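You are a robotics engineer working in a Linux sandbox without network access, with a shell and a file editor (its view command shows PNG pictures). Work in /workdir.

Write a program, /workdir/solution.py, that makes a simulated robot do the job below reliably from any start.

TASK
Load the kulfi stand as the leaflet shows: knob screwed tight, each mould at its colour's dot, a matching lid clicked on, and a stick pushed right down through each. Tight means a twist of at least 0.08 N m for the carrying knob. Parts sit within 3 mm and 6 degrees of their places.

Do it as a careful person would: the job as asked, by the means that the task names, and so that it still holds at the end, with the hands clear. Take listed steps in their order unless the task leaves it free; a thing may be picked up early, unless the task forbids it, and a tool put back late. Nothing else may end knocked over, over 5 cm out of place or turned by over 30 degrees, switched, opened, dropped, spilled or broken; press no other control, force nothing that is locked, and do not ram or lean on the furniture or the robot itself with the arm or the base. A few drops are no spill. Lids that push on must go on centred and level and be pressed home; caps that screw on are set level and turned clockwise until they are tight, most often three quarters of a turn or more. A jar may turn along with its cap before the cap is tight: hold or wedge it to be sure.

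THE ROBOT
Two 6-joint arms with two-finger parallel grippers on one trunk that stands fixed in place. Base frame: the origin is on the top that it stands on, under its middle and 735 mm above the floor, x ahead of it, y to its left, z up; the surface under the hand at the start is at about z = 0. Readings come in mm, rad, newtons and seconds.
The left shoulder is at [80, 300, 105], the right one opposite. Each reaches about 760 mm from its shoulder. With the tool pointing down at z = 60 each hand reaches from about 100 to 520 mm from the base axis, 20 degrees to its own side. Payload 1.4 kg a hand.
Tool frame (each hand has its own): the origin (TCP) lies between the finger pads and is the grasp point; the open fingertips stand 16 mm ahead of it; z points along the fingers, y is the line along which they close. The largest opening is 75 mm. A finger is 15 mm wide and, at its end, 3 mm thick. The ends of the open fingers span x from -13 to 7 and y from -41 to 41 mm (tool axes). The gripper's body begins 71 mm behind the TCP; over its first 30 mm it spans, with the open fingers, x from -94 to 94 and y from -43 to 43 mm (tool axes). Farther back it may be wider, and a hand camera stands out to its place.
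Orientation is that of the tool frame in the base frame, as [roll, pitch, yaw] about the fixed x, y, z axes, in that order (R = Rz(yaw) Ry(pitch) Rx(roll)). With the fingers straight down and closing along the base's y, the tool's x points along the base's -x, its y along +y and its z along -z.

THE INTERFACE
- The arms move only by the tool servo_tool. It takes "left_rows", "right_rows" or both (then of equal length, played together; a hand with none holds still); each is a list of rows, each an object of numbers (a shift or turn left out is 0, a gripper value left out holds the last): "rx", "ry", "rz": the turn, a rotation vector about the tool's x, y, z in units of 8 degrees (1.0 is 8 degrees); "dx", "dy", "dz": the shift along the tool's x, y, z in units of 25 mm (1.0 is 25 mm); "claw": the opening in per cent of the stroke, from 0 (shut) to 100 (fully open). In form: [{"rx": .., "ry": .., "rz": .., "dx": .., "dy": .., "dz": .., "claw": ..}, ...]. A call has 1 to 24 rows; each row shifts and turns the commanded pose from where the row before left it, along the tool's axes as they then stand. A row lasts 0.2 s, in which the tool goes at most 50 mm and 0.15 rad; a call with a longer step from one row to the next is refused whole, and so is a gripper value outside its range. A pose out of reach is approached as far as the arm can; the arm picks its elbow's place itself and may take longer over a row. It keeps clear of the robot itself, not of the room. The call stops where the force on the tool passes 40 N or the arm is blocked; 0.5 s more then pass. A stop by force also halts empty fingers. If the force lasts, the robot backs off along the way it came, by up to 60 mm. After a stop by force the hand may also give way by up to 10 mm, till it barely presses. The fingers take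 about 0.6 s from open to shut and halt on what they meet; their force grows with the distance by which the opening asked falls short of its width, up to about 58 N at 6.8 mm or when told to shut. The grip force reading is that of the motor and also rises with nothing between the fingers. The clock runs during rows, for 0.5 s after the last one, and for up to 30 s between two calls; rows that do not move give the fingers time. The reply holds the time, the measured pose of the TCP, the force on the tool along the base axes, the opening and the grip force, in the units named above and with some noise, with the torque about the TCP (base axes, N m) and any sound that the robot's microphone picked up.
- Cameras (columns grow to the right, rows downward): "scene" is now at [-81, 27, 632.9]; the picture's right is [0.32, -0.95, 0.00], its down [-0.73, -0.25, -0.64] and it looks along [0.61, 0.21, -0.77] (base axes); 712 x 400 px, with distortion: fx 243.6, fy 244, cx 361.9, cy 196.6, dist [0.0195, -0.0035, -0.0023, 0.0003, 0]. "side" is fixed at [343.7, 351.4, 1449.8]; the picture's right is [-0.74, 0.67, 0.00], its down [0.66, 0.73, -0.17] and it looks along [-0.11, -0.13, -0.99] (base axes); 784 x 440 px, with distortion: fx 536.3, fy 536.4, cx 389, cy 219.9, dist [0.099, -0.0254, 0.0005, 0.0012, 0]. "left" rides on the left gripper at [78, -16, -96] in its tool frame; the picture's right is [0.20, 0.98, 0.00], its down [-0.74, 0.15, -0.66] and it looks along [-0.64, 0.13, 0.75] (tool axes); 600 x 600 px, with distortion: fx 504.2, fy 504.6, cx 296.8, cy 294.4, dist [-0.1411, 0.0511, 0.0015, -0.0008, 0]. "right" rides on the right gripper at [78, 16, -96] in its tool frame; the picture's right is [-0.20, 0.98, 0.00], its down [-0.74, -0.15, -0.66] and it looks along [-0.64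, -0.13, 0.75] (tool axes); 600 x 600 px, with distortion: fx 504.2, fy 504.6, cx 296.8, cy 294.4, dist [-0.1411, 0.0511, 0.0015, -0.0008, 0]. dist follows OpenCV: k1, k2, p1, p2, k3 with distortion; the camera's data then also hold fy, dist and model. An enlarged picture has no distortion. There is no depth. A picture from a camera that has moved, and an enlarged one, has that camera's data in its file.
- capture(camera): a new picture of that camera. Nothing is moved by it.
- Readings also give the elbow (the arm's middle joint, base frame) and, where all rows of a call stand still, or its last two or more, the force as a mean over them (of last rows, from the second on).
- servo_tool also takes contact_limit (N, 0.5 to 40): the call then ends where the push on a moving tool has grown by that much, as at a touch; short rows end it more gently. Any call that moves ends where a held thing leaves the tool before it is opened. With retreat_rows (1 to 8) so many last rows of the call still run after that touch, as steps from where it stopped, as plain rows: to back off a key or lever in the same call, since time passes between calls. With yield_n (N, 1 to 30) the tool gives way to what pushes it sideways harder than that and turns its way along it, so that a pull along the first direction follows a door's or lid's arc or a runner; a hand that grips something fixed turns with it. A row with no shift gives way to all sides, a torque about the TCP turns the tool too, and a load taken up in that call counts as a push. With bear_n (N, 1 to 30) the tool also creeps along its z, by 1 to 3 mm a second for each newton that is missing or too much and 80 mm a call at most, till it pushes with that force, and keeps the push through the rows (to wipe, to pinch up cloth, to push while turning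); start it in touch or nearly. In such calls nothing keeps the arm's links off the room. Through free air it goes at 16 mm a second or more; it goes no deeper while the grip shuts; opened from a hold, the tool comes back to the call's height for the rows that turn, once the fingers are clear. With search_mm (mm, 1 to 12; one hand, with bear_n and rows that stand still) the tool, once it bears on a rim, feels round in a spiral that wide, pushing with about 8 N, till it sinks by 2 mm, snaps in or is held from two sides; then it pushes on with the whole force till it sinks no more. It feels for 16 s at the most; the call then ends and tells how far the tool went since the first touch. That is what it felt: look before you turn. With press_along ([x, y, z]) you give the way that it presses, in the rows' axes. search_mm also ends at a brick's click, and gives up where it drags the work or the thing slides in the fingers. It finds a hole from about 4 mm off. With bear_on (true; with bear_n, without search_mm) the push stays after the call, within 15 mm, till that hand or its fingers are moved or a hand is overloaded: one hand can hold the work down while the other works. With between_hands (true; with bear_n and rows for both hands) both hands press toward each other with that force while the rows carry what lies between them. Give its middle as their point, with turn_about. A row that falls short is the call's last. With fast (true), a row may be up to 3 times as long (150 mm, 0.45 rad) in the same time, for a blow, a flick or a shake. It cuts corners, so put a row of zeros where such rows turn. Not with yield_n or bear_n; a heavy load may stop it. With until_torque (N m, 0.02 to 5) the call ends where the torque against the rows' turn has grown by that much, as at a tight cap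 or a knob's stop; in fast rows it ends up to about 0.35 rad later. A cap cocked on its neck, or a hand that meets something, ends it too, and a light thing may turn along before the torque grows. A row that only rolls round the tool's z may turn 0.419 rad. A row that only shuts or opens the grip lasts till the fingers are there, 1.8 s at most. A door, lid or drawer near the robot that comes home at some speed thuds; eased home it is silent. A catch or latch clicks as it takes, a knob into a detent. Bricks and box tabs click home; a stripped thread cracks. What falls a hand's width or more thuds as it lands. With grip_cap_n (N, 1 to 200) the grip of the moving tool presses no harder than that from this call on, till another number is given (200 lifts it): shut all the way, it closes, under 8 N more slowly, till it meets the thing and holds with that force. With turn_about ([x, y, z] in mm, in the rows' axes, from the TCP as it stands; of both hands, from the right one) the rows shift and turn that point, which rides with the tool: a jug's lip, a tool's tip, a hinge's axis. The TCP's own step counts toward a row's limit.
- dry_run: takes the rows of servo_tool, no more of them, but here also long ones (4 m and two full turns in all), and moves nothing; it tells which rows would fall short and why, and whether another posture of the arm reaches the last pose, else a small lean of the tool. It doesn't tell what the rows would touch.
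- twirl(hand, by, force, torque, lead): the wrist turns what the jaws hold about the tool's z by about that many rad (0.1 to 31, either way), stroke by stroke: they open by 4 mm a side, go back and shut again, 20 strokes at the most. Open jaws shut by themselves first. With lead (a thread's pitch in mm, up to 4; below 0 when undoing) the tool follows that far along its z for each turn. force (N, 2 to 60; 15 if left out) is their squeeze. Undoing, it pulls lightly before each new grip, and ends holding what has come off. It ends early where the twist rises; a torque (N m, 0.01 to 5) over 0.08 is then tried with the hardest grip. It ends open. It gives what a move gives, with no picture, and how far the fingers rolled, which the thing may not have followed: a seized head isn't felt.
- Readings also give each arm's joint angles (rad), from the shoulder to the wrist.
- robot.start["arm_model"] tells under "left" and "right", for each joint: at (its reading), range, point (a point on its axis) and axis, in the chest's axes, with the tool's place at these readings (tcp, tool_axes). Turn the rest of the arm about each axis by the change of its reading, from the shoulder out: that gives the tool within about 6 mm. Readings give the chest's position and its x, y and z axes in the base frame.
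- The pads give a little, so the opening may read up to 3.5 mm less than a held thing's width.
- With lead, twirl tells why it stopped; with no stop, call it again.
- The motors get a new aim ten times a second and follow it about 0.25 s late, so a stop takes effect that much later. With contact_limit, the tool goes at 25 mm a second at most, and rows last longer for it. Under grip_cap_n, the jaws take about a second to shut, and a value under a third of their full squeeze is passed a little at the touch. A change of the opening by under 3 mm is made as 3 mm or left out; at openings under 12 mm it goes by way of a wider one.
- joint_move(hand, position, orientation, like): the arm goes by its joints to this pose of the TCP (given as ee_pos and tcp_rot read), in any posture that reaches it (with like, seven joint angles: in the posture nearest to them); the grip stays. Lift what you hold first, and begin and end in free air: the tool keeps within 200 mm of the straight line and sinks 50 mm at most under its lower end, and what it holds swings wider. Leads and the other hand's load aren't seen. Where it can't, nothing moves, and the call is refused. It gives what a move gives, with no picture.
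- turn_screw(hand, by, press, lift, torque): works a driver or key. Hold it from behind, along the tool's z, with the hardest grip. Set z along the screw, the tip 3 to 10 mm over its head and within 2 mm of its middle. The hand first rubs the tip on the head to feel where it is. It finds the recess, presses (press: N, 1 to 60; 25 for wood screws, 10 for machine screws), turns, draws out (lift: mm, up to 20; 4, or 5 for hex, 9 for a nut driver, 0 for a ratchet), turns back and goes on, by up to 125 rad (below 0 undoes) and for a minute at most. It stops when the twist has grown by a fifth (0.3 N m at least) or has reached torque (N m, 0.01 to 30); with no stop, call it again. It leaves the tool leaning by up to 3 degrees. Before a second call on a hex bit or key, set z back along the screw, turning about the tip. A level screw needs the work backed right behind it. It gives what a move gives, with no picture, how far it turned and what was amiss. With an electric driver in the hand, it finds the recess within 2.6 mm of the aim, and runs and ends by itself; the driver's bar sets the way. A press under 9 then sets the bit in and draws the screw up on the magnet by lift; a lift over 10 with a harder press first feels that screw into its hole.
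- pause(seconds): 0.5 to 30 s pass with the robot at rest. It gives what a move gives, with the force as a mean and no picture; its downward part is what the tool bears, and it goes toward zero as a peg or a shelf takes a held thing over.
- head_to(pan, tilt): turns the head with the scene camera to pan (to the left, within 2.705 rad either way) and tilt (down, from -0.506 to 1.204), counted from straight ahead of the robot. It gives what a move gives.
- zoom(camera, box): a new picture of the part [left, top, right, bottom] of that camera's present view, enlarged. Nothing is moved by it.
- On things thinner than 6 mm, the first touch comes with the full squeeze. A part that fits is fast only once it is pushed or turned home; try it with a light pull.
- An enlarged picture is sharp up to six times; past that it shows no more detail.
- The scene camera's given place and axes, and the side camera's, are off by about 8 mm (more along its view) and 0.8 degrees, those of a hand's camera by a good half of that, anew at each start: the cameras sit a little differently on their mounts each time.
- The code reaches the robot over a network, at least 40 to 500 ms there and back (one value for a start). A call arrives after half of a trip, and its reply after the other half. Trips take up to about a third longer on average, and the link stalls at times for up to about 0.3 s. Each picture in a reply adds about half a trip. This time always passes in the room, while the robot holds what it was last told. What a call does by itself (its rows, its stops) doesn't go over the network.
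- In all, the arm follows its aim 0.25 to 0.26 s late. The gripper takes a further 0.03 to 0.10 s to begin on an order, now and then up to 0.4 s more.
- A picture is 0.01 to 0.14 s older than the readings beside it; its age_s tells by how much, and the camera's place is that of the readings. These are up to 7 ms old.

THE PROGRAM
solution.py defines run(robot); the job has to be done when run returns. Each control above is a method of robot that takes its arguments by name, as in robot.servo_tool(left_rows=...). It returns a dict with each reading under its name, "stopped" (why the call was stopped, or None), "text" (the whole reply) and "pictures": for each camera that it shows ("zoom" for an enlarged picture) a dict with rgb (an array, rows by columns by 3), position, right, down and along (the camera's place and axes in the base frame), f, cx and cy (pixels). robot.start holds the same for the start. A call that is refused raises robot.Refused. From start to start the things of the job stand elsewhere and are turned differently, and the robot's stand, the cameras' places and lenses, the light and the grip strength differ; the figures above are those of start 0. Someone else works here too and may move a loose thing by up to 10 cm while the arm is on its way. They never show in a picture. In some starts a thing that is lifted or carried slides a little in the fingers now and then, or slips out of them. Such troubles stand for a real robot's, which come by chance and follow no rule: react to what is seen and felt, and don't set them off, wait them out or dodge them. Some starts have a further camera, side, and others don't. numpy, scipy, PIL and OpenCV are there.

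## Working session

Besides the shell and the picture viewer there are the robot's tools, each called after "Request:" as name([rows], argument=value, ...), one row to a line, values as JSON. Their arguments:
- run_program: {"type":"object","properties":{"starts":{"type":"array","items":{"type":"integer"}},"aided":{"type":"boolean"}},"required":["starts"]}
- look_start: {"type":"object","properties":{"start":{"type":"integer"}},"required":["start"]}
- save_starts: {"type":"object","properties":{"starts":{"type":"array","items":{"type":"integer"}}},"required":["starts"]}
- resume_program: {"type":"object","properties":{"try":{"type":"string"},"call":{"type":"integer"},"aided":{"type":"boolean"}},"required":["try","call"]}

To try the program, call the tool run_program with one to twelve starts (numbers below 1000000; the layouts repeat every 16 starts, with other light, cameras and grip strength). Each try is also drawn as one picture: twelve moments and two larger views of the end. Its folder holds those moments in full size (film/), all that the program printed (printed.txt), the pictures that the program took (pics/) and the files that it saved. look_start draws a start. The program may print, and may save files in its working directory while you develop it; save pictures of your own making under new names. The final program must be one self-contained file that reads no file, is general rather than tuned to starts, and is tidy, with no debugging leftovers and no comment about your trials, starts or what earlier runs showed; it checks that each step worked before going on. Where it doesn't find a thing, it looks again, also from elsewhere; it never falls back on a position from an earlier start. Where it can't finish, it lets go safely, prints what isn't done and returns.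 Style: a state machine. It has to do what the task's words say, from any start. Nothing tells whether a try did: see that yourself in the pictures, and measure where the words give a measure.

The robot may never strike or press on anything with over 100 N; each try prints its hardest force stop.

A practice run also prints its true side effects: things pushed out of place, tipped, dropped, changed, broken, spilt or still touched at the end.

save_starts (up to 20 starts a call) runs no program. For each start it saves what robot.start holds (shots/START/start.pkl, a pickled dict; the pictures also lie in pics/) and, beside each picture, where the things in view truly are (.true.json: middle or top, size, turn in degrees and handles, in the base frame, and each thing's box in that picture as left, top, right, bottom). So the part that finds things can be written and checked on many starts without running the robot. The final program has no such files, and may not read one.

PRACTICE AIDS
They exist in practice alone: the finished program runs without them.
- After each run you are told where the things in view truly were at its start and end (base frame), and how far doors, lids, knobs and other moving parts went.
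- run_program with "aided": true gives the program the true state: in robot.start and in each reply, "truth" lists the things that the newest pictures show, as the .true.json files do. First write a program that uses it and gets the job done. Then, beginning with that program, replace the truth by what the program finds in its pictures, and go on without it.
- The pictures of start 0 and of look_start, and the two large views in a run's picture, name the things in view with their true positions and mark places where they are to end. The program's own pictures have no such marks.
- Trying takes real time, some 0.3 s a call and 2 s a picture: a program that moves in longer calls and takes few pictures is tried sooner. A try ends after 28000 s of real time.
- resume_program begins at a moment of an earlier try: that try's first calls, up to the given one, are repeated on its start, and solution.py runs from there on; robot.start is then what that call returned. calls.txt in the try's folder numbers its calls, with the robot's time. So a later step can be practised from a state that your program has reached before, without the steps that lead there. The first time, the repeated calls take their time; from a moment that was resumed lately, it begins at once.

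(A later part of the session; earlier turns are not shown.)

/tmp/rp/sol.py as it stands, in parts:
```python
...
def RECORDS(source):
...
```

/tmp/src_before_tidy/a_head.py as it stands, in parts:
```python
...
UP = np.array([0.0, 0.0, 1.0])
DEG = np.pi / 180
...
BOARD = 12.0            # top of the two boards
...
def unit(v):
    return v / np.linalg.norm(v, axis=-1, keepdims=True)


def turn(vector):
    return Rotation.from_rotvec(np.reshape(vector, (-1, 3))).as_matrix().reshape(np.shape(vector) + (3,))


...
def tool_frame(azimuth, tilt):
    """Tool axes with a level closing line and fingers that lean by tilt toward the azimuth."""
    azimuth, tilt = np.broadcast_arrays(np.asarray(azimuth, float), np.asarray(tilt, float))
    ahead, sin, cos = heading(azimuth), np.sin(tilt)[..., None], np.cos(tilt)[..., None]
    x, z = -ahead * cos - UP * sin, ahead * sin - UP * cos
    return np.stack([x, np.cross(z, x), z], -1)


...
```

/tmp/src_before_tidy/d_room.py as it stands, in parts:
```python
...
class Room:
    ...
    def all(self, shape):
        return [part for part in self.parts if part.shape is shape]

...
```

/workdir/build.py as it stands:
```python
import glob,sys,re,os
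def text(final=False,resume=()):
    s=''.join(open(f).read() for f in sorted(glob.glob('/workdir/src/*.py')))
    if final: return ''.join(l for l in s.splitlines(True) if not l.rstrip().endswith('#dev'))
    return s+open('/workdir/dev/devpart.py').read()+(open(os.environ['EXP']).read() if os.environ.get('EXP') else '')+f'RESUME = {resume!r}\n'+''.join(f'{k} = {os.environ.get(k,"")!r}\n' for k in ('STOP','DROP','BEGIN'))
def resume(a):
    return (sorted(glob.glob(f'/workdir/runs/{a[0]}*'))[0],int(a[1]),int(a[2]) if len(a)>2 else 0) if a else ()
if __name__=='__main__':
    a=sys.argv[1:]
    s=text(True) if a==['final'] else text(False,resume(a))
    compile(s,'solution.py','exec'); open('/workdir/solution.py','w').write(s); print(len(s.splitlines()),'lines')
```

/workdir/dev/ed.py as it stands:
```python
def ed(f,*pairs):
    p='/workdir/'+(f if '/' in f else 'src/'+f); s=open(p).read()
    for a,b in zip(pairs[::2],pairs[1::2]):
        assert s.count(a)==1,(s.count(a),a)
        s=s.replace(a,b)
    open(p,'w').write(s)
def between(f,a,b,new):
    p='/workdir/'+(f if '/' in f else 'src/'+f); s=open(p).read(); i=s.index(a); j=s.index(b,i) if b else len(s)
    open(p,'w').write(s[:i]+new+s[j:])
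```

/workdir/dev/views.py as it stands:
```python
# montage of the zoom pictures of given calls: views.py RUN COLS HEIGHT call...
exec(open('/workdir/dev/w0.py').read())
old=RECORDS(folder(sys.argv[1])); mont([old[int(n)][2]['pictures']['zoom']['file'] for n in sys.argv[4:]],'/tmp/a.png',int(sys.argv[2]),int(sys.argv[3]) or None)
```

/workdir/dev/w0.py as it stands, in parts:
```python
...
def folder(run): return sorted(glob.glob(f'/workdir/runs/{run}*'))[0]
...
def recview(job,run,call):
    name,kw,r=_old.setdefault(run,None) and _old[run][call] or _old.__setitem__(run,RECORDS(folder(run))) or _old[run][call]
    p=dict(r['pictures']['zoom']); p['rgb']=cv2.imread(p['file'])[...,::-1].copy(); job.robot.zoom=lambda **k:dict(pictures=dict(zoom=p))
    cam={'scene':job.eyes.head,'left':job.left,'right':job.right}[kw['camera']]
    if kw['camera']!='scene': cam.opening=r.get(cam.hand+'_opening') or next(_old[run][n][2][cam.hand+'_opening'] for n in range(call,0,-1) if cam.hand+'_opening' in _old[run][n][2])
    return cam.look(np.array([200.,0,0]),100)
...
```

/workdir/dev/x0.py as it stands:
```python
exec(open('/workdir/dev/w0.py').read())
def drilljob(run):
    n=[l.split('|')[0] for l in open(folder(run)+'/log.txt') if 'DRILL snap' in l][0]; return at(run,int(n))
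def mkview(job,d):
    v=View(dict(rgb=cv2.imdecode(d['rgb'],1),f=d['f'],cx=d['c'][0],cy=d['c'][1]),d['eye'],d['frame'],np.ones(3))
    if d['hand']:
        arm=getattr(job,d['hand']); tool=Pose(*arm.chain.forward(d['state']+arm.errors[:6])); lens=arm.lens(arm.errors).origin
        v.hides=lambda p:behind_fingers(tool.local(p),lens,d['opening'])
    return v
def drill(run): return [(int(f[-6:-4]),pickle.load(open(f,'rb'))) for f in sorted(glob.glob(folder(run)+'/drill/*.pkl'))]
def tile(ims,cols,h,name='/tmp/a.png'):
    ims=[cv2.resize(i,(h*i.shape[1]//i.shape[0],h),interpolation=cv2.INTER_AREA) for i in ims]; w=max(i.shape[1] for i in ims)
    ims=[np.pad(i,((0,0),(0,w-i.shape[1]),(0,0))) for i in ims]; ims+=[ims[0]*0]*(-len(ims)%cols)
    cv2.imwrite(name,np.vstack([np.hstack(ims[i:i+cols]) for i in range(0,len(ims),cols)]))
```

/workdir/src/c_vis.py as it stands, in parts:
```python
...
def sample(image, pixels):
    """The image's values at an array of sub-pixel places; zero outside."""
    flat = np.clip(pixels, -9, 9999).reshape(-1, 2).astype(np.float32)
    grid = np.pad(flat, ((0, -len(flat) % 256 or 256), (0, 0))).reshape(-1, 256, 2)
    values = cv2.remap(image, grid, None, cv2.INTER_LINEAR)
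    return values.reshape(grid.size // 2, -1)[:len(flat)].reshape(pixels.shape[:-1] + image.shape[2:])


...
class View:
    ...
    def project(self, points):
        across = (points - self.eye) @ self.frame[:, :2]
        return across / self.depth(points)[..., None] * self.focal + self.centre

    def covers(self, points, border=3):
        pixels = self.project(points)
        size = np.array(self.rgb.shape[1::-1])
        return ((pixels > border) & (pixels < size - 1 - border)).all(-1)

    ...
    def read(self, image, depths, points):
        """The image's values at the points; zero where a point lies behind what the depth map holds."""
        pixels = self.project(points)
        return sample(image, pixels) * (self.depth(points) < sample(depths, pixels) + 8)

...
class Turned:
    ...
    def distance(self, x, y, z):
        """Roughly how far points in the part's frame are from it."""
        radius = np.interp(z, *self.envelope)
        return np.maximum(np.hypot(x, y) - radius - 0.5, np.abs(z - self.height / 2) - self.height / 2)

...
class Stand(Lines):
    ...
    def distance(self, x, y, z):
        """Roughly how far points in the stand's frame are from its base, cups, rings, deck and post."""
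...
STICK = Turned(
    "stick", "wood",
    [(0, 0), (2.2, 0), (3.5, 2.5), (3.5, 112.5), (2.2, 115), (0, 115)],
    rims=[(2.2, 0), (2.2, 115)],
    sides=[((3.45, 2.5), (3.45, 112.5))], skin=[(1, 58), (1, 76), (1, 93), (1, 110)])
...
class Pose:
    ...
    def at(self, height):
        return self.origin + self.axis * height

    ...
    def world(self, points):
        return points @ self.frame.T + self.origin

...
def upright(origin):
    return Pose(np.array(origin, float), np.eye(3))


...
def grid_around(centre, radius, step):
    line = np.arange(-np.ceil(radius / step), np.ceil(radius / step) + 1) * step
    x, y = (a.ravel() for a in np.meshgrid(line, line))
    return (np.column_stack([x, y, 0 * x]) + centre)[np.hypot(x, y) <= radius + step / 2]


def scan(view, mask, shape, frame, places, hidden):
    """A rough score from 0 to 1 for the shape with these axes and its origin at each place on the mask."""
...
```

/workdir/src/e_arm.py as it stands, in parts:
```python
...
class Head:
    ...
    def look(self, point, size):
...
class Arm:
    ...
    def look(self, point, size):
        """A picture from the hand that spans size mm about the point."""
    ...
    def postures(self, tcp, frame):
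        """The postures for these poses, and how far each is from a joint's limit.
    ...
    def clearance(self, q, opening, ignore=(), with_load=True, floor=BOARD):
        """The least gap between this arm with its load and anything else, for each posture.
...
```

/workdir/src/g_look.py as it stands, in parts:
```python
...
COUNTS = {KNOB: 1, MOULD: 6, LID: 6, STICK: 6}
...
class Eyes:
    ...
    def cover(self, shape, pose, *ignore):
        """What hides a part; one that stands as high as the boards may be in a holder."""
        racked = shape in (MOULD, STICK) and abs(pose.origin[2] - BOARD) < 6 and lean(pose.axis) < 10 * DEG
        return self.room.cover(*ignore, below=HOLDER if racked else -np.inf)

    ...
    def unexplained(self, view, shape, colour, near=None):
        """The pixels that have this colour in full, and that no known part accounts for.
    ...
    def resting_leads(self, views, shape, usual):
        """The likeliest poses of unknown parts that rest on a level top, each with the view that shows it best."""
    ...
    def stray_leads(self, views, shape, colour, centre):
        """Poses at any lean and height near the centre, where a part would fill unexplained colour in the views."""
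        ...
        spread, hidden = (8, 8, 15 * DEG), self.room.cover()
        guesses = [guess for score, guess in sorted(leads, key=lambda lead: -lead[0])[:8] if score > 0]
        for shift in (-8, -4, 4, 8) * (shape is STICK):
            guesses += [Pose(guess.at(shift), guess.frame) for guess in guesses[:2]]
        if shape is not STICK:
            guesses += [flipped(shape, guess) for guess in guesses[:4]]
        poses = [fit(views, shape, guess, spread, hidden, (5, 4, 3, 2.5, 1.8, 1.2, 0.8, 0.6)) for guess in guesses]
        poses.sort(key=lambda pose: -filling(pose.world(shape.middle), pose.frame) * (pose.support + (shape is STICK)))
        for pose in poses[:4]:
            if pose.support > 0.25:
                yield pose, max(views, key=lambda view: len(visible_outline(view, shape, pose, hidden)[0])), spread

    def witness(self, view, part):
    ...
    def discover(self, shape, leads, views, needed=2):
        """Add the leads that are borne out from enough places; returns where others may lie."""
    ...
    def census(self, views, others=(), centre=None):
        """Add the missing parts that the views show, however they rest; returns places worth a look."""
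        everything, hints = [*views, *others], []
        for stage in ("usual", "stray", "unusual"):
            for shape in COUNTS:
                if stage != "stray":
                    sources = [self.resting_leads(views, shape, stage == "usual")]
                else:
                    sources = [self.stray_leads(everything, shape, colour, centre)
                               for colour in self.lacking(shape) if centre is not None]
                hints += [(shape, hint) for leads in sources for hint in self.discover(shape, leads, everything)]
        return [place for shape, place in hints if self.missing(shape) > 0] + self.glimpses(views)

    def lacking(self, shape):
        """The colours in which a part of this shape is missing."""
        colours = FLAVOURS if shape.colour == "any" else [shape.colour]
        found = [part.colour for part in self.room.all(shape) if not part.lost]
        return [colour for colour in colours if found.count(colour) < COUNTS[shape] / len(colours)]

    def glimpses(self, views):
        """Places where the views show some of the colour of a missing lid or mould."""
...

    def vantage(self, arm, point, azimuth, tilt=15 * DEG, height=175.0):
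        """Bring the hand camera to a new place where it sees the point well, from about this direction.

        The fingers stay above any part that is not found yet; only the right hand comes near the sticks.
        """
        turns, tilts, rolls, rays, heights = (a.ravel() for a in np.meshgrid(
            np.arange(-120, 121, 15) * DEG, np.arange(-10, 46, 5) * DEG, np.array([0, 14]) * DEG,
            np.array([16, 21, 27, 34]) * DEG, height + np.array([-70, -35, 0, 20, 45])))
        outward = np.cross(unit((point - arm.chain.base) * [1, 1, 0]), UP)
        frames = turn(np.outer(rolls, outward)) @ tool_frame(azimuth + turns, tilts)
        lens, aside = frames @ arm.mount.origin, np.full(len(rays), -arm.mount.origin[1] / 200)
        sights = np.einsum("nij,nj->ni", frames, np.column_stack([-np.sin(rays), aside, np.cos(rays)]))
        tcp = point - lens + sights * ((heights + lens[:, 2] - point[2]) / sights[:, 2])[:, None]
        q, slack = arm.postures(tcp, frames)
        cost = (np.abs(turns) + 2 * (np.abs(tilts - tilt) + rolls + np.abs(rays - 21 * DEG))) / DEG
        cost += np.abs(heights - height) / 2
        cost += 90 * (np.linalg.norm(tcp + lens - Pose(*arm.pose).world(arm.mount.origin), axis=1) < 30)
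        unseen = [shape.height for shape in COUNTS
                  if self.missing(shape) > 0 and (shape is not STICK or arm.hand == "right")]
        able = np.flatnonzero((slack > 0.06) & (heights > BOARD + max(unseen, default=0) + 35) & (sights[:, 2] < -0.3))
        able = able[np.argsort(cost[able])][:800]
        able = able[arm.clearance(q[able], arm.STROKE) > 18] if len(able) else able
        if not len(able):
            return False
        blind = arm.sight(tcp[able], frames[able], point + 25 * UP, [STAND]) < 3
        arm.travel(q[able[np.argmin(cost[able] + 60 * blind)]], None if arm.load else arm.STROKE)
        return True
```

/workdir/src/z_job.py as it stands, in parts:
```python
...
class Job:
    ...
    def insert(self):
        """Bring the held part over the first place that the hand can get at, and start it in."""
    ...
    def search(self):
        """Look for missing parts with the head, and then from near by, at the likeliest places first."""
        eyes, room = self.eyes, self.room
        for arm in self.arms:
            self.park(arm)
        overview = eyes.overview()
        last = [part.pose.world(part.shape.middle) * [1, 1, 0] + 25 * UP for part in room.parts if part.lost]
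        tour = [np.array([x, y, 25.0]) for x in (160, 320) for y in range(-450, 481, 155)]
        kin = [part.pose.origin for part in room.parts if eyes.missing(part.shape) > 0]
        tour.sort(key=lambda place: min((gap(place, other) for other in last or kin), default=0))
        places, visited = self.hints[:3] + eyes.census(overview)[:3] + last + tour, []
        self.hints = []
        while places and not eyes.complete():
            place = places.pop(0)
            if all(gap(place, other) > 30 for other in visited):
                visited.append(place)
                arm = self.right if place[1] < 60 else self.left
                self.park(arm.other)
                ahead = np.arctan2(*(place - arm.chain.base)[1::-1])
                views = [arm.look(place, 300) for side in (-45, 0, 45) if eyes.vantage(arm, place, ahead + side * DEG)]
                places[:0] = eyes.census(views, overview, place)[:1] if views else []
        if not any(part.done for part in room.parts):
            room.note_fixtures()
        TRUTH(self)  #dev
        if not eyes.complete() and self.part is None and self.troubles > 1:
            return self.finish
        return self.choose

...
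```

```bash
cd /workdir && cat > dev/s2.py <<'E'
exec(open('/workdir/dev/x0.py').read())
run='032_start102'
old=RECORDS(folder(run))
P=upright((145.1,-285.1,12.2))
for snap,calls in ((86,[n for n in range(60,92) if old[n][0]=='zoom' and old[n][1]['camera']!='left']),(86,[88,89,90,91]),(1116,[1118,1119,1120,1121])):
    job=at(run,snap); views=[recview(job,run,n) for n in calls]
    print(snap,calls,[ (b.low.round(),b.high.round()) for b in job.room.holders])
    eyes=job.eyes
    places=grid_around(P.origin,5,2.5)
    for n,v in zip(calls,views):
        if v.covers(np.array([P.origin+25*UP]),-60).all():
            m=eyes.unexplained(v,STICK,'wood')
            print('  ',n,scan(v,m,STICK,np.eye(3),places,eyes.cover(STICK,P)).max().round(2), sample(m,v.project(P.world(STICK.skin))).mean().round(2))
    for pose,view,spread in eyes.resting_leads(views,STICK,True): print('     lead',pose.origin.round(),round(pose.support,2))
E
python3 dev/s2.py; sed -n 1,30p src/g_look.py; sed -n 200,232p src/z_job.py
```

```text
86 [67, 68, 70, 71, 73, 74, 76, 77, 79, 80, 82, 83, 85, 86, 88, 89, 90, 91] [(array([117., 394.,   0.]), array([337., 540.,  42.])), (array([ 140., -363.,    0.]), array([ 325., -264.,   42.]))]
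   83 0.21 0.75
   86 0.18 1.0
   88 0.3 1.0
   89 0.33 1.0
     lead [ 436. -324.   12.] 0.52
     lead [ 465. -423.   12.] 0.53
     lead [435. 145.  12.] 0.51
     lead [ 450. -429.   12.] 0.61
     lead [ 429. -443.   12.] 0.58
     lead [ 430. -365.   12.] 0.51
     lead [ 145. -285.   12.] 0.81
     lead [ 290. -288.   12.] 0.73
     lead [ 445. -367.   12.] 0.61
     lead [ 232. -331.   12.] 0.75
     lead [ 415. -397.   12.] 0.52
86 [88, 89, 90, 91] [(array([117., 394.,   0.]), array([337., 540.,  42.])), (array([ 140., -363.,    0.]), array([ 325., -264.,   42.]))]
   88 0.3 1.0
   89 0.33 1.0
     lead [435. 145.  12.] 0.51
     lead [ 431. -321.   12.] 0.56
     lead [ 443. -328.   12.] 0.53
     lead [465. -64.  12.] 0.54
     lead [ 279. -281.   12.] 0.71
     lead [ 290. -288.   12.] 0.73
     lead [ 309. -338.   12.] 0.75
     lead [ 236. -336.   12.] 0.96
     lead [ 145. -285.   12.] 0.81
     lead [ 219. -288.   12.] 0.73
     lead [ 454. -335.   12.] 0.53
     lead [ 270. -273.   12.] 0.55
1116 [1118, 1119, 1120, 1121] [(array([117., 394.,   0.]), array([337., 540.,  42.])), (array([ 140., -363.,    0.]), array([ 325., -264.,   42.]))]
   1118 0.32 1.0
   1119 0.34 1.0
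     lead [ 431. -321.   12.] 0.55
     lead [ 450. -325.   12.] 0.57
     lead [433. -36.  12.] 0.61
     lead [465. -64.  12.] 0.54
     lead [ 465. -334.   12.] 0.55
     lead [ 147. -287.   11.] 0.88
     lead [ 442. -327.   12.] 0.52
     lead [ 454. -335.   12.] 0.54
     lead [ 139. -278.   12.] 0.61
# ---------------------------------------------------------------- finding things

COUNTS = {KNOB: 1, MOULD: 6, LID: 6, STICK: 6}


def resting_ways(shape, usual):
    """(axes, height of the middle) for the ways in which a part stands, or else may lean or lie."""
    if usual:
        levels = (0, BOARD) if shape is LID else (BOARD,) if shape is STICK else (BOARD, 0)
        return [(np.eye(3), level + shape.height / 2) for level in levels]
    lying = {LID: (25, 19, 8), MOULD: (83.5, 22, 24), KNOB: (72, 17, 16), STICK: (90, HOLDER + 3.5, 48)}
    tilt, height, count = lying[shape]
    ways = [(tilt, height, count)] + [(5, BOARD + STICK.height / 2, 8)] * (shape is STICK)
    return [(turn(heading(angle) * tilt * DEG), height)
            for tilt, height, count in ways for angle in np.arange(count) * 2 * np.pi / count]


def directions(count):
    """Unit vectors that are spread evenly all round."""
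    z = np.linspace(1, -1, 2 * count + 1)[1::2, None]
    return heading(np.arange(count) * np.pi * (3 - 5 ** 0.5)) * np.sqrt(1 - z ** 2) + UP * z


class Eyes:
    """Finds, measures and keeps track of the stand and the parts."""

    def __init__(self, robot, room, arms):
        self.robot, self.room, self.arms = robot, room, arms
        self.head = Head(robot)
        self.calibration = Calibration(room, [*arms, self.head])

    def choose(self):
        """Go on with the first step of the leaflet that is not done."""
        self.part = None
        for shape, work in ((KNOB, self.screw), (MOULD, self.seat), (LID, self.click), (STICK, self.push)):
            rings = self.open_rings(shape)
            parts = sorted(self.room.all(shape), key=lambda part: gap(part.pose.origin, self.right.chain.base))
            options = [part for ring in rings for part in parts if self.suits(part, ring)]
            if options:
                self.part = min(options, key=self.urgency)
                self.ring = self.part.ring
                for arm in self.arms:
                    if arm.load not in (None, self.part):
                        self.put_aside(arm)
                return self.fetch if self.ring is None else work
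            if rings:
                raise Trouble(f"a {shape.name} is missing")
        self.checks += 1
        return self.check if self.checks < 3 else self.finish

    def fetch(self):
        """Get the part into the right hand, held so that it can be fitted; else it is set down on the way."""
        part = self.part
        for _ in range(6):
            arm = next((arm for arm in self.arms if arm.load is part), None)
            if arm is None:
                arm = self.taker(part)
                self.hands.take(arm, part)
            if part.shape is STICK:
                fits = abs(arm.grip.tilt) <= STEEPEST
            else:
                fits = arm.grip.cost < AWKWARD and lean(-arm.hold.axis) < 38 * DEG
            if fits and arm is self.right:
```

```bash
cd /workdir && awk -F'|' '$1>=91 && $1<=124' runs/032_start102/log.txt | grep -v " see " | cut -c1-110 | head -50; python3 dev/views.py 032_start102 4 300 $(python3 - <<'E'
exec(open('/workdir/dev/x0.py').read())
old=RECORDS(folder('032_start102'))
print(*[n for n in range(92,125) if old[n][0]=='zoom'][:12])
E
)
```

```text
92|184    servo r 8  [298.0, -241.6, 183.9] F [2.1, -0.2, 3.6] T [-0.08, 0.04, 0.05] o 75.1 0.1  
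94|187    servo r 10  [272.9, -305.2, 181.8] F [1.2, 0.5, 2.2] T [-0.04, 0.04, -0.1] o 75.1 0.0  
96|189    servo r 6  [288.4, -337.1, 180.2] F [1.1, 1.6, -0.2] T [-0.04, 0.0, -0.09] o 75.1 0.0  
98|210    servo r 19  [326.3, -393.8, 180.6] F [-1.8, 0.6, -1.9] T [0.05, -0.04, 0.06] o 75.1 0.1  
100|213    servo r 8  [283.9, -424.1, 181.6] F [-1.5, 3.5, -4.0] T [-0.07, -0.04, -0.09] o 75.1 0.1  
102|216    servo r 8  [270.0, -471.9, 180.7] F [-3.6, 3.9, -4.0] T [-0.06, -0.06, -0.08] o 75.1 0.0  
104|227    servo r 19  [193.9, -405.5, 182.7] F [1.0, -1.1, 1.5] T [0.01, -0.03, 0.11] o 75.1 0.1  
106|230    servo r 8  [137.2, -409.6, 182.5] F [3.6, -0.5, 4.9] T [0.02, 0.1, -0.1] o 75.1 0.1  
108|233    servo r 8  [121.3, -452.4, 178.2] F [0.7, 1.4, -1.6] T [0.01, 0.01, -0.01] o 75.1 0.0  
110|246    servo r 15  [268.9, -104.4, 182.1] F [-1.3, -1.4, -1.4] T [-0.04, 0.08, 0.07] o 75.1 0.1  
112|249    servo r 8  [289.4, -145.1, 180.7] F [0.5, 1.0, 0.2] T [-0.05, -0.01, -0.07] o 75.1 0.1  
114|252    servo r 8  [315.5, -188.2, 179.7] F [-1.0, 0.1, -1.1] T [-0.02, -0.03, -0.05] o 75.1 0.0  
116|267    servo r 11  [94.4, -127.7, 181.7] F [1.7, 1.8, 1.8] T [-0.02, 0.02, 0.06] o 75.1 0.1  
118|270    servo r 8  [125.0, -172.0, 182.2] F [-1.9, 2.9, 5.4] T [-0.13, -0.01, -0.13] o 75.1 0.1  
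120|273    servo r 8  [177.9, -185.1, 180.2] F [-3.8, 0.2, -3.7] T [-0.01, -0.03, -0.07] o 75.1 0.0  
122|298    servo r 22  [206.4, -254.7, 182.4] F [0.6, 0.2, 1.5] T [0.02, 0.03, 0.07] o 75.1 0.2  
124|301    servo r 8  [200.2, -280.7, 182.4] F [1.5, 0.6, 2.5] T [0.03, 0.09, -0.07] o 75.1 0.2  
```

View /tmp/a.png

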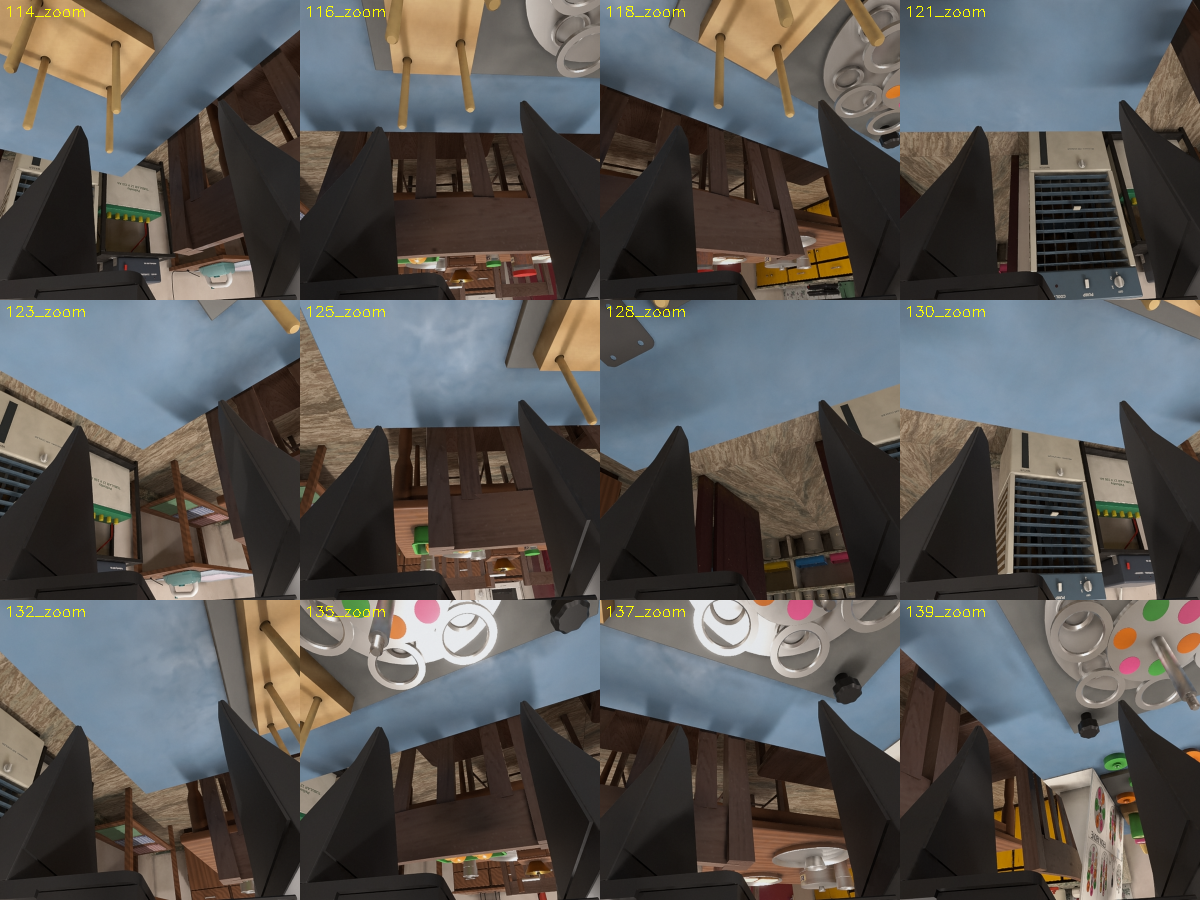

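```bash
cd /workdir && cat > dev/s3.py <<'E'
exec(open('/workdir/dev/x0.py').read())
import time
run='032_start102'
job=at(run,86); eyes=job.eyes
def options(arm,point,azimuth,T,R,tilt=15*DEG,height=175.):
        self=eyes
        turns, tilts, rolls, rays, heights = (a.ravel() for a in np.meshgrid(
            T * DEG, np.arange(-10, 46, 5) * DEG, np.array([0, 14]) * DEG,
            np.array(R) * DEG, height + np.array([-70, -35, 0, 20, 45])))
        outward = np.cross(unit((point - arm.chain.base) * [1, 1, 0]), UP)
        frames = turn(np.outer(rolls, outward)) @ tool_frame(azimuth + turns, tilts)
        lens, aside = frames @ arm.mount.origin, np.full(len(rays), -arm.mount.origin[1] / 200)
        sights = np.einsum("nij,nj->ni", frames, np.column_stack([-np.sin(rays), aside, np.cos(rays)]))
        tcp = point - lens + sights * ((heights + lens[:, 2] - point[2]) / sights[:, 2])[:, None]
        q, slack = arm.postures(tcp, frames)
        cost = (np.abs(turns) + 2 * (np.abs(tilts - tilt) + rolls + np.abs(rays - 21 * DEG))) / DEG
        cost += np.abs(heights - height) / 2
        able = np.flatnonzero((slack > 0.06) & (heights > 163) & (sights[:, 2] < -0.3))
        n0=len(able)
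        able = able[np.argsort(cost[able])]
        cl=np.concatenate([arm.clearance(q[able[i:i+500]], arm.STROKE) for i in range(0,len(able),500)]) if len(able) else np.zeros(0)
        ok=np.flatnonzero(cl>18)
        b=able[ok[0]] if len(ok) else None
        return n0,len(ok),ok[:1],b is not None and (tcp[b].round(),[round(a[b]/DEG) for a in (turns,tilts,rolls,rays)],round(cost[b])), cl.max().round() if len(cl) else 0
for arm,pt in ((job.right,(145,-285,70)),(job.right,(160,-295,25)),(job.right,(150,-240,25)),(job.left,(150,300,25)),(job.left,(130,220,25)),(job.left,(120,400,25))):
    pt=np.array(pt,float); ahead=np.arctan2(*(pt-arm.chain.base)[1::-1])
    for side in (-45,0,45):
        print(arm.hand,pt,side,options(arm,pt,ahead+side*DEG,np.arange(-120,121,15),[16,21,27,34]))
    print('    wide',options(arm,pt,ahead,np.arange(-180,181,15),[13,16,21,27,34,45,58]))
E
python3 dev/s3.py
```

```text
right [ 145. -285.   70.] -45 (0, 0, array([], dtype=int64), False, 0)
right [ 145. -285.   70.] 0 (0, 0, array([], dtype=int64), False, 0)
right [ 145. -285.   70.] 45 (0, 0, array([], dtype=int64), False, 0)
    wide (4, 0, array([], dtype=int64), False, 9.0)
right [ 160. -295.   25.] -45 (0, 0, array([], dtype=int64), False, 0)
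right [ 160. -295.   25.] 0 (0, 0, array([], dtype=int64), False, 0)
right [ 160. -295.   25.] 45 (0, 0, array([], dtype=int64), False, 0)
    wide (0, 0, array([], dtype=int64), False, 0)
right [ 150. -240.   25.] -45 (0, 0, array([], dtype=int64), False, 0)
right [ 150. -240.   25.] 0 (0, 0, array([], dtype=int64), False, 0)
right [ 150. -240.   25.] 45 (0, 0, array([], dtype=int64), False, 0)
    wide (0, 0, array([], dtype=int64), False, 0)
left [150. 300.  25.] -45 (0, 0, array([], dtype=int64), False, 0)
left [150. 300.  25.] 0 (0, 0, array([], dtype=int64), False, 0)
left [150. 300.  25.] 45 (0, 0, array([], dtype=int64), False, 0)
    wide (0, 0, array([], dtype=int64), False, 0)
left [130. 220.  25.] -45 (0, 0, array([], dtype=int64), False, 0)
left [130. 220.  25.] 0 (0, 0, array([], dtype=int64), False, 0)
left [130. 220.  25.] 45 (0, 0, array([], dtype=int64), False, 0)
    wide (0, 0, array([], dtype=int64), False, 0)
left [120. 400.  25.] -45 (0, 0, array([], dtype=int64), False, 0)
left [120. 400.  25.] 0 (0, 0, array([], dtype=int64), False, 0)
left [120. 400.  25.] 45 (0, 0, array([], dtype=int64), False, 0)
    wide (0, 0, array([], dtype=int64), False, 0)
```

```bash
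cd /workdir && cat > dev/s3.py <<'E'
exec(open('/workdir/dev/x0.py').read())
import time
run='032_start102'
job=at(run,86); eyes=job.eyes
def options(arm,point,azimuth,A,ROLL=(0,14),tilt=15*DEG,height=175.):
        self=eyes; t0=time.time()
        turns, tilts, rolls, rays, heights, asides = (a.ravel() for a in np.meshgrid(
            np.arange(-120,121,15) * DEG, np.arange(-10, 46, 5) * DEG, np.array(ROLL) * DEG,
            np.array([16,21,27,34]) * DEG, height + np.array([-70, -35, 0, 20, 45]), A))
        outward = np.cross(unit((point - arm.chain.base) * [1, 1, 0]), UP)
        frames = turn(np.outer(rolls, outward)) @ tool_frame(azimuth + turns, tilts)
        lens, aside = frames @ arm.mount.origin, asides -arm.mount.origin[1] / 200
        d=np.column_stack([-np.sin(rays), aside, np.cos(rays)])
        c=d@arm.mount.frame; uv=c[:,:2]/c[:,2:]
        sights = np.einsum("nij,nj->ni", frames, d)
        tcp = point - lens + sights * ((heights + lens[:, 2] - point[2]) / sights[:, 2])[:, None]
        q, slack = arm.postures(tcp, frames)
        cost = (np.abs(turns) + 2 * (np.abs(tilts - tilt) + rolls + np.abs(rays - 21 * DEG))) / DEG
        cost += np.abs(heights - height) / 2+np.abs(asides)*200
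        able = np.flatnonzero((slack > 0.06) & (heights > 163) & (sights[:, 2] < -0.3)&(np.abs(uv).max(1)<0.56))
        n0=len(able)
        able = able[np.argsort(cost[able])][:800]
        cl=arm.clearance(q[able], arm.STROKE) if len(able) else np.zeros(0)
        ok=np.flatnonzero(cl>18)
        b=able[ok[0]] if len(ok) else None
        return n0,len(ok),b is not None and (tcp[b].round(),[round(a[b]/DEG) for a in (turns,tilts,rolls,rays)],float(asides[b]),uv[b].round(2),round(cost[b])), round(time.time()-t0,1)
for arm,pt in ((job.right,(145,-285,70)),(job.right,(160,-295,25)),(job.right,(150,-240,25)),(job.left,(150,300,25)),(job.left,(130,220,25)),(job.left,(120,400,25)),(job.left,(190,300,25))):
    pt=np.array(pt,float); ahead=np.arctan2(*(pt-arm.chain.base)[1::-1])
    for side in (-45,45):
        print(arm.hand,pt,side,options(arm,pt,ahead+side*DEG,[-.45,-.25,0,.25,.45]))
    print('    roll',options(arm,pt,ahead,[-.45,-.25,0,.25,.45],(-28,-14,0,14,28)))
E
python3 dev/s3.py; grep -n "def look" -A22 src/e_arm.py; grep -n "def postures" -A14 src/e_arm.py; grep -n "def tool_frame" -A8 src/*.py
```

```text
right [ 145. -285.   70.] -45 (302, 302, (array([ 192., -203.,  175.]), [0, 15, 0, 16], -0.45, array([-0.48, -0.35]), 100), 0.1)
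right [ 145. -285.   70.] 45 (273, 273, (array([ 170., -306.,  175.]), [0, 5, 14, 16], 0.25, array([ 0.25, -0.51]), 108), 0.1)
    roll (640, 621, (array([ 124., -211.,  175.]), [15, 35, -28, 16], -0.45, array([-0.48, -0.35]), 99), 0.2)
right [ 160. -295.   25.] -45 (582, 570, (array([ 216., -181.,  175.]), [0, 15, 0, 16], -0.45, array([-0.48, -0.35]), 100), 0.1)
right [ 160. -295.   25.] 45 (486, 473, (array([ 225., -394.,  175.]), [0, 5, 0, 21], 0.45, array([ 0.49, -0.46]), 110), 0.1)
    roll (975, 756, (array([ 145., -175.,  175.]), [0, 20, -14, 16], -0.45, array([-0.48, -0.35]), 82), 0.2)
right [ 150. -240.   25.] -45 (738, 683, (array([ 128., -195.,  175.]), [0, 5, 14, 16], -0.25, array([-0.29, -0.4 ]), 108), 0.1)
right [ 150. -240.   25.] 45 (637, 585, (array([ 257., -304.,  175.]), [0, 10, 0, 21], 0.45, array([ 0.49, -0.46]), 100), 0.1)
    roll (1249, 748, (array([  82., -141.,  175.]), [0, 30, -28, 16], -0.45, array([-0.48, -0.35]), 74), 0.2)
left [150. 300.  25.] -45 (200, 200, (array([174., 396., 175.]), [0, 5, 14, 21], -0.45, array([-0.49, -0.46]), 138), 0.1)
left [150. 300.  25.] 45 (246, 246, (array([180., 199., 175.]), [0, 5, 14, 21], 0.45, array([ 0.44, -0.27]), 138), 0.1)
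    roll (535, 535, (array([162., 190., 175.]), [30, 0, 14, 21], 0.45, array([ 0.44, -0.27]), 178), 0.2)
left [130. 220.  25.] -45 (303, 263, (array([163., 236., 175.]), [0, 0, 14, 16], -0.25, array([-0.25, -0.52]), 118), 0.1)
left [130. 220.  25.] 45 (368, 333, (array([101., 179., 175.]), [0, 5, 14, 16], 0.25, array([ 0.28, -0.4 ]), 108), 0.1)
    roll (802, 759, (array([ 96., 179., 175.]), [30, 0, 14, 16], 0.25, array([ 0.28, -0.4 ]), 148), 0.2)
left [120. 400.  25.] -45 (400, 400, (array([ 85., 428., 175.]), [0, 5, 14, 16], -0.25, array([-0.25, -0.52]), 108), 0.1)
left [120. 400.  25.] 45 (467, 467, (array([170., 367., 175.]), [0, 0, 14, 21], 0.25, array([ 0.25, -0.3 ]), 108), 0.1)
    roll (1020, 800, (array([168., 315., 175.]), [-15, 40, -28, 16], 0.45, array([ 0.47, -0.36]), 109), 0.2)
left [190. 300.  25.] -45 (610, 606, (array([173., 367., 175.]), [30, 15, 0, 16], -0.25, array([-0.25, -0.52]), 90), 0.1)
left [190. 300.  25.] 45 (695, 689, (array([195., 223., 175.]), [-15, 15, 0, 16], 0.25, array([ 0.28, -0.4 ]), 75), 0.1)
    roll (1538, 798, (array([173., 367., 175.]), [-15, 15, 0, 16], -0.25, array([-0.25, -0.52]), 75), 0.2)
30:    def look(self, point, size):
31-        eye, frame = self.camera(self.stated, self.errors)
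32-        direction = (point - eye) @ frame
33-        picture = enlarge(self.robot, "scene", self.robot.start, direction, size / 2 / direction[2])
34-        self.stated = camera_pose(picture)
35-        view = View(picture, *self.camera(self.stated, self.errors), self.balance)
36-        view.source = self, self.stated
37-        return view
38-
39-
40-def hand_spheres(opening):
41-    """Centres and radii of spheres that cover the gripper and its camera, in the tool frame."""
42-    spheres = []
43-    for z in (14.5, 10, 4, -3, -11, -20, -29, -39, -50, -62):
44-        back, front, thick = (np.interp(z, FINGER_Z, edge) for edge in (FINGER_BACK, FINGER_FRONT, FINGER_THICK))
45-        r = min(thick / 2, 9)
46-        for x in np.linspace(back + r, front - r, 2 + int((front - back) / (6 + 2 * r))):
47-            for y in {r, thick - r}:
48-                spheres += [(x, side * (opening / 2 + y), z, r) for side in (-1, 1)]
49-    spheres += [(x, y, -82, 13) for x in np.linspace(-84, 0, 6) for y in np.linspace(-35, 35, 5)]
50-    spheres += [(-90, y, -72, 7) for y in np.linspace(-36, 36, 7)]
51-    spheres += [(-46, 0, z, 34) for z in (-115, -140)] + [(-82, 0, -103, 16)]
52-    spheres += [(x, 0, -123 + 0.16 * x, 14) for x in (0, 20, 40, 60)]
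--
112:    def look(self, point, size):
113-        """A picture from the hand that spans size mm about the point."""
114-        eye, frame = self.camera(self.reading, self.errors)
115-        direction = (point - eye) @ frame
116-        picture = enlarge(self.robot, self.hand, self.robot.start, direction, size / 2 / max(direction[2], 1))
117-        eye, frame = camera_pose(picture)
118-        axes = frame @ self.mount.frame.T
119-        self.reading = self.stated.inverse(eye - axes @ self.mount.origin, axes)
120-        tool, lens, opening = Pose(*self.pose), self.lens(self.errors).origin, self.opening
121-        view = View(picture, *self.camera(self.reading, self.errors), self.balance,
122-                    hides=lambda points: behind_fingers(tool.local(points), lens, opening))
123-        view.source = self, self.reading
124-        return view
125-
126-    # Where it can go
127-
128-    def postures(self, tcp, frame):
129-        """The postures for these poses, and how far each is from a joint's limit.
130-
131-        Where the wrist cannot bend quite far enough, the tool leans outward a little, and
132-        the slack is negative by that lean. It is -inf for poses out of reach.
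133-        """
134-        q, ease = self.chain.inverse(tcp, frame), 0.0
128:    def postures(self, tcp, frame):
129-        """The postures for these poses, and how far each is from a joint's limit.
130-
131-        Where the wrist cannot bend quite far enough, the tool leans outward a little, and
132-        the slack is negative by that lean. It is -inf for poses out of reach.
133-        """
134-        q, ease = self.chain.inverse(tcp, frame), 0.0
135-        outward = np.cross(heading(np.nan_to_num(q[..., 0])), UP)
136-        for _ in range(2):
137-            ease = np.clip(ease + np.nan_to_num(q[..., 3] - self.errors[3] - self.chain.high[3] + 0.015), 0, 6 * DEG)
138-            q = self.chain.inverse(tcp, turn(outward * ease[..., None]) @ frame)
139-        slack = self.chain.slack(q - self.errors[:6])
140-        return np.nan_to_num(q), np.where(slack < -0.005, -np.inf, np.where(ease > 0, -ease, slack))
141-
142-    def bones(self, q):
src/a_head.py:72:def tool_frame(azimuth, tilt):
src/a_head.py-73-    """Tool axes with a level closing line and fingers that lean by tilt toward the azimuth."""
src/a_head.py-74-    azimuth, tilt = np.broadcast_arrays(np.asarray(azimuth, float), np.asarray(tilt, float))
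src/a_head.py-75-    ahead, sin, cos = heading(azimuth), np.sin(tilt)[..., None], np.cos(tilt)[..., None]
src/a_head.py-76-    x, z = -ahead * cos - UP * sin, ahead * sin - UP * cos
src/a_head.py-77-    return np.stack([x, np.cross(z, x), z], -1)
src/a_head.py-78-
src/a_head.py-79-
src/a_head.py-80-def angle_between(a, b):
```

```bash
cd /workdir && python3 - <<'E'
import sys; sys.path.insert(0,'dev')
from ed import *
between('g_look.py','''        everything, hints = [*views, *others], []
''','''    def lacking(''','''        everything, hints = [*views, *others], {}
        for shape in COUNTS:
            missing = np.inf
            while self.missing(shape) < missing:        # each find makes room for fainter leads
                missing = self.missing(shape)
                hints[shape] = self.discover(shape, self.resting_leads(views, shape, usual=True), everything)
        for shape in COUNTS if centre is not None else ():
            for colour in self.lacking(shape):
                hints[shape] += self.discover(shape, self.stray_leads(everything, shape, colour, centre), everything)
        for shape in COUNTS:
            hints[shape] += self.discover(shape, self.resting_leads(views, shape, usual=False), everything)
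        return [place for shape in COUNTS if self.missing(shape) > 0 for place in hints[shape]] + self.glimpses(views)

''')
ed('g_look.py',
"""        for pose in poses[:4]:
            if pose.support > 0.25:
""","""        for pose in poses[:4]:
            hull = pose.world(shape.hull)
            if pose.support > 0.25 and min(hull[:, 2].min() - BOARD, self.room.distance(hull).min()) < 15:
""",
"""    def vantage(self, arm, point, azimuth, tilt=15 * DEG, height=175.0):
        \"\"\"Bring the hand camera to a new place where it sees the point well, from about this direction.

        The fingers stay above any part that is not found yet; only the right hand comes near the sticks.
        \"\"\"
        turns, tilts, rolls, rays, heights = (a.ravel() for a in np.meshgrid(
            np.arange(-120, 121, 15) * DEG, np.arange(-10, 46, 5) * DEG, np.array([0, 14]) * DEG,
            np.array([16, 21, 27, 34]) * DEG, height + np.array([-70, -35, 0, 20, 45])))
""","""    def vantage(self, arm, point, azimuth, tilt=15 * DEG, height=175.0, askance=False):
        \"\"\"Bring the hand camera to a new place where it sees the point well, from about this direction.

        With askance the point may lie at the picture's side, as those near the arm's foot must.
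        The fingers stay above any part that is not found yet; only the right hand comes near the sticks.
        \"\"\"
        turns, tilts, rolls, rays, heights, sides = (a.ravel() for a in np.meshgrid(
            np.arange(-120, 121, 15) * DEG, np.arange(-10, 46, 5) * DEG, np.array([0, 14]) * DEG,
            np.array([16, 21, 27, 34]) * DEG, height + np.array([-70, -35, 0, 20, 45]),
            [-0.4, -0.2, 0.0, 0.2, 0.4] if askance else [0.0]))
""",
"np.full(len(rays), -arm.mount.origin[1] / 200)","sides - arm.mount.origin[1] / 200",
"        cost += np.abs(heights - height) / 2\n","        cost += np.abs(heights - height) / 2 + 300 * np.abs(sides)\n")
ed('z_job.py',
"""                views = [arm.look(place, 300) for side in (-45, 0, 45) if eyes.vantage(arm, place, ahead + side * DEG)]
""","""                views = [arm.look(place, 300) for side in (-45, 0, 45)
                         if eyes.vantage(arm, place, ahead + side * DEG, askance=True)]
""")
E
grep -n "vantage(" src/*.py; grep -n "hull" src/c_vis.py; sed -n 112,131p src/h_hand.py; python3 build.py 032_start102 86
```

```text
src/g_look.py:379:    def vantage(self, arm, point, azimuth, tilt=15 * DEG, height=175.0, askance=False):
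src/z_job.py:152:                if eyes.vantage(arm, room.stand.origin, ahead + side * DEG, tilt * DEG):
src/z_job.py:180:                if eyes.vantage(arm, point, (bearing + side) * DEG):
src/z_job.py:322:            if side is None or self.eyes.vantage(arm, top, outward + side * DEG, height=top[2] + 60):
src/z_job.py:338:                 if eyes.vantage(arm, room.stand.origin + 50 * UP, ahead + side * DEG, 25 * DEG, 215.0)]
src/z_job.py:380:                         if eyes.vantage(arm, place, ahead + side * DEG, askance=True)]
166:        self.hull = np.vstack([circle(r, h, 4 + int(r / 2))[0] for (r0, h0), (r1, h1) in sides

    def sight(self, arm, part, radius, spread):
        """Measure a part afresh with the hand camera; it keeps the spin that suits the grip."""
        shape = part.shape
        view = arm.look(part.pose.world(shape.middle), 2 * max(shape.radius, shape.height / 2.4) + 2 * radius + 25)
        pose = self.eyes.measure(view, part, radius, spread, (0, -5, 5) if spread[1] > 3 else (0,))
        if pose is None:
            if part.ring is None:
                part.lose()
            raise Trouble(f"the {part} is not seen where it was")
        part.pose = aligned(pose, part.pose.frame)

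    def glance_fitted(self, arm, part, view=None):
        """Measure a part in the stand against the stand; returns whether it was seen."""
        view = view or self.eyes.register(arm, part.pose.at(part.shape.height - 12))
        spread, sinks = ((2, 1.5, 1 * DEG), (0,)) if part.done else ((3, 4, 2 * DEG), (0, -5, 5))
        pose = self.eyes.measure(view, part, 4, spread, sinks)
        part.pose = pose or part.pose
        return pose is not None

2520 lines
```

```bash
cd /workdir && STOP=choose python3 build.py 032_start102 86
```

```text
2520 lines
```

Request:
resume_program(try="032_start102", call=86, aided=true)

```text
start 102: the program ran to its end; ended at 163 s after 12 calls; force stops 0; side effects: none; picture: runs/033_start102/film.png
truly, at the start (base frame, mm): pista kulfi mould middle [238.0, 505.0, 57.0], turned -90.0 degrees; bamboo stick middle [158.0, -285.0, 70.0], turned -90.0 degrees; mango kulfi mould middle [163.0, 425.0, 57.0], turned -90.0 degrees; bamboo stick middle [228.0, -285.0, 70.0], turned -90.0 degrees; rose kulfi mould middle [313.0, 505.0, 57.0], turned -90.0 degrees; bamboo stick middle [298.0, -285.0, 70.0], turned -90.0 degrees; pista kulfi mould middle [313.0, 425.0, 57.0], turned -90.0 degrees; bamboo stick middle [178.0, -335.0, 70.0], turned -90.0 degrees; mango kulfi mould middle [163.0, 505.0, 57.0], turned -90.0 degrees; bamboo stick middle [248.0, -335.0, 70.0], turned -90.0 degrees; rose kulfi mould middle [238.0, 425.0, 57.0], turned -90.0 degrees; bamboo stick middle [318.0, -335.0, 70.0], turned -90.0 degrees; carrying knob middle [323.0, -20.0, 29.0], turned -90.0 degrees; mould lid middle [272.0, 241.0, 21.0], turned -179.0 degrees; mould lid middle [317.0, 335.0, 21.0], turned -90.0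 degrees; mould lid middle [159.0, 335.0, 21.0], turned -90.0 degrees
truly, at the end (base frame, mm): pista kulfi mould middle [238.0, 505.0, 57.0], turned -90.0 degrees; bamboo stick middle [158.0, -285.0, 70.0], turned -90.0 degrees; mango kulfi mould middle [163.0, 425.0, 57.0], turned -90.0 degrees; bamboo stick middle [228.0, -285.0, 70.0], turned -90.0 degrees; rose kulfi mould middle [313.0, 505.0, 57.0], turned -90.0 degrees; bamboo stick middle [298.0, -285.0, 70.0], turned -90.0 degrees; pista kulfi mould middle [313.0, 425.0, 57.0], turned -90.0 degrees; bamboo stick middle [178.0, -335.0, 70.0], turned -90.0 degrees; mango kulfi mould middle [163.0, 505.0, 57.0], turned -90.0 degrees; bamboo stick middle [248.0, -335.0, 70.0], turned -90.0 degrees; rose kulfi mould middle [238.0, 425.0, 57.0], turned -90.0 degrees; bamboo stick middle [318.0, -335.0, 70.0], turned -90.0 degrees; carrying knob middle [323.0, -20.0, 29.0], turned -90.0 degrees; mould lid middle [272.0, 241.0, 21.0], turned -179.0 degrees; mould lid middle [317.0, 335.0, 21.0], turned -90.0 degrees; mould lid middle [159.0, 335.0, 21.0], turned -90.0 degrees
```

```bash
cd /workdir && grep -v "see stick" runs/033_start102/log.txt | cut -c1-150 | head -30; python3 dev/views.py 033_start102 3 300 $(python3 - <<'E'
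exec(open('/workdir/dev/x0.py').read())
old=RECORDS(folder('033_start102'))
print(*[n for n in sorted(old) if n>86 and old[n][0]=='zoom'][-3:])
E
)
```

```text
86|0 STATE search rss 101 peak 101 cpu 0
87|134    servo r 8  [249.6, -430.5, 211.8] F [2.5, 0.7, 1.3] T [0.03, 0.06, -0.09] o 75.1 0.1  
87|134      truth pista kulfi mould (238.0, 505.0, 57.0) 0 
87|134      truth bamboo stick (158.0, -285.0, 70.0) 0 
87|134      truth mango kulfi mould (163.0, 425.0, 57.0) 0 
87|134      truth bamboo stick (228.0, -285.0, 70.0) 0 
87|134      truth rose kulfi mould (313.0, 505.0, 57.0) 0 
87|134      truth bamboo stick (298.0, -285.0, 70.0) 0 
87|134      truth pista kulfi mould (313.0, 425.0, 57.0) 0 
87|134      truth bamboo stick (178.0, -335.0, 70.0) 0 
87|134      truth mango kulfi mould (163.0, 505.0, 57.0) 0 
87|134      truth bamboo stick (248.0, -335.0, 70.0) 0 
87|134      truth rose kulfi mould (238.0, 425.0, 57.0) 0 
87|134      truth bamboo stick (318.0, -335.0, 70.0) 0 
87|134      truth carrying knob (323.0, -20.0, 29.0) 0 -90.0
87|134      truth mould lid (272.0, 241.0, 21.0) 0 
87|134      truth mould lid (317.0, 335.0, 21.0) 0 
87|134      truth mould lid (159.0, 335.0, 21.0) 0 
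91|134 see discover stick 1 sup 0.81 [ 145.08 -285.1    12.23] lean 0.4
91|134 see discover stick 1 sup 0.73 [ 139.36 -278.46   12.16] lean 4.88
92|156    servo r 8  [172.6, -260.7, 185.0] F [2.7, -3.6, 5.0] T [0.0, 0.07, 0.14] o 75.1 0.1  
94|158    servo r 7  [163.0, -286.3, 194.7] F [1.3, 0.2, 0.1] T [-0.01, -0.02, -0.03] o 75.1 0.1  
95|160    servo r 7  [168.9, -310.8, 186.1] F [0.7, 2.2, -0.3] T [-0.03, 0.02, -0.14] o 75.1 0.1  
97|162    servo r 6  [173.6, -280.8, 183.9] F [0.5, 0.8, 1.0] T [0.07, 0.07, -0.04] o 75.1 0.1  
98|162 see discover stick 4 sup 0.94 [ 144.82 -287.42   12.28] lean 0.13
98|162 part green lid [297.01 152.15   8.35] lean 0.0 err None
98|162 part orange lid [306.4  336.62  20.56] lean 0.0 err [-10.6    1.62  -0.44]
98|162 part pink lid [227.25 336.73  21.07] lean 0.0 err None
98|162 part green lid [260.88 242.16  21.24] lean 0.0 err [-11.12   1.16   0.24]
98|162 part pink lid [148.32 337.33  20.95] lean 0.0 err [-10.68   2.33  -0.05]
```

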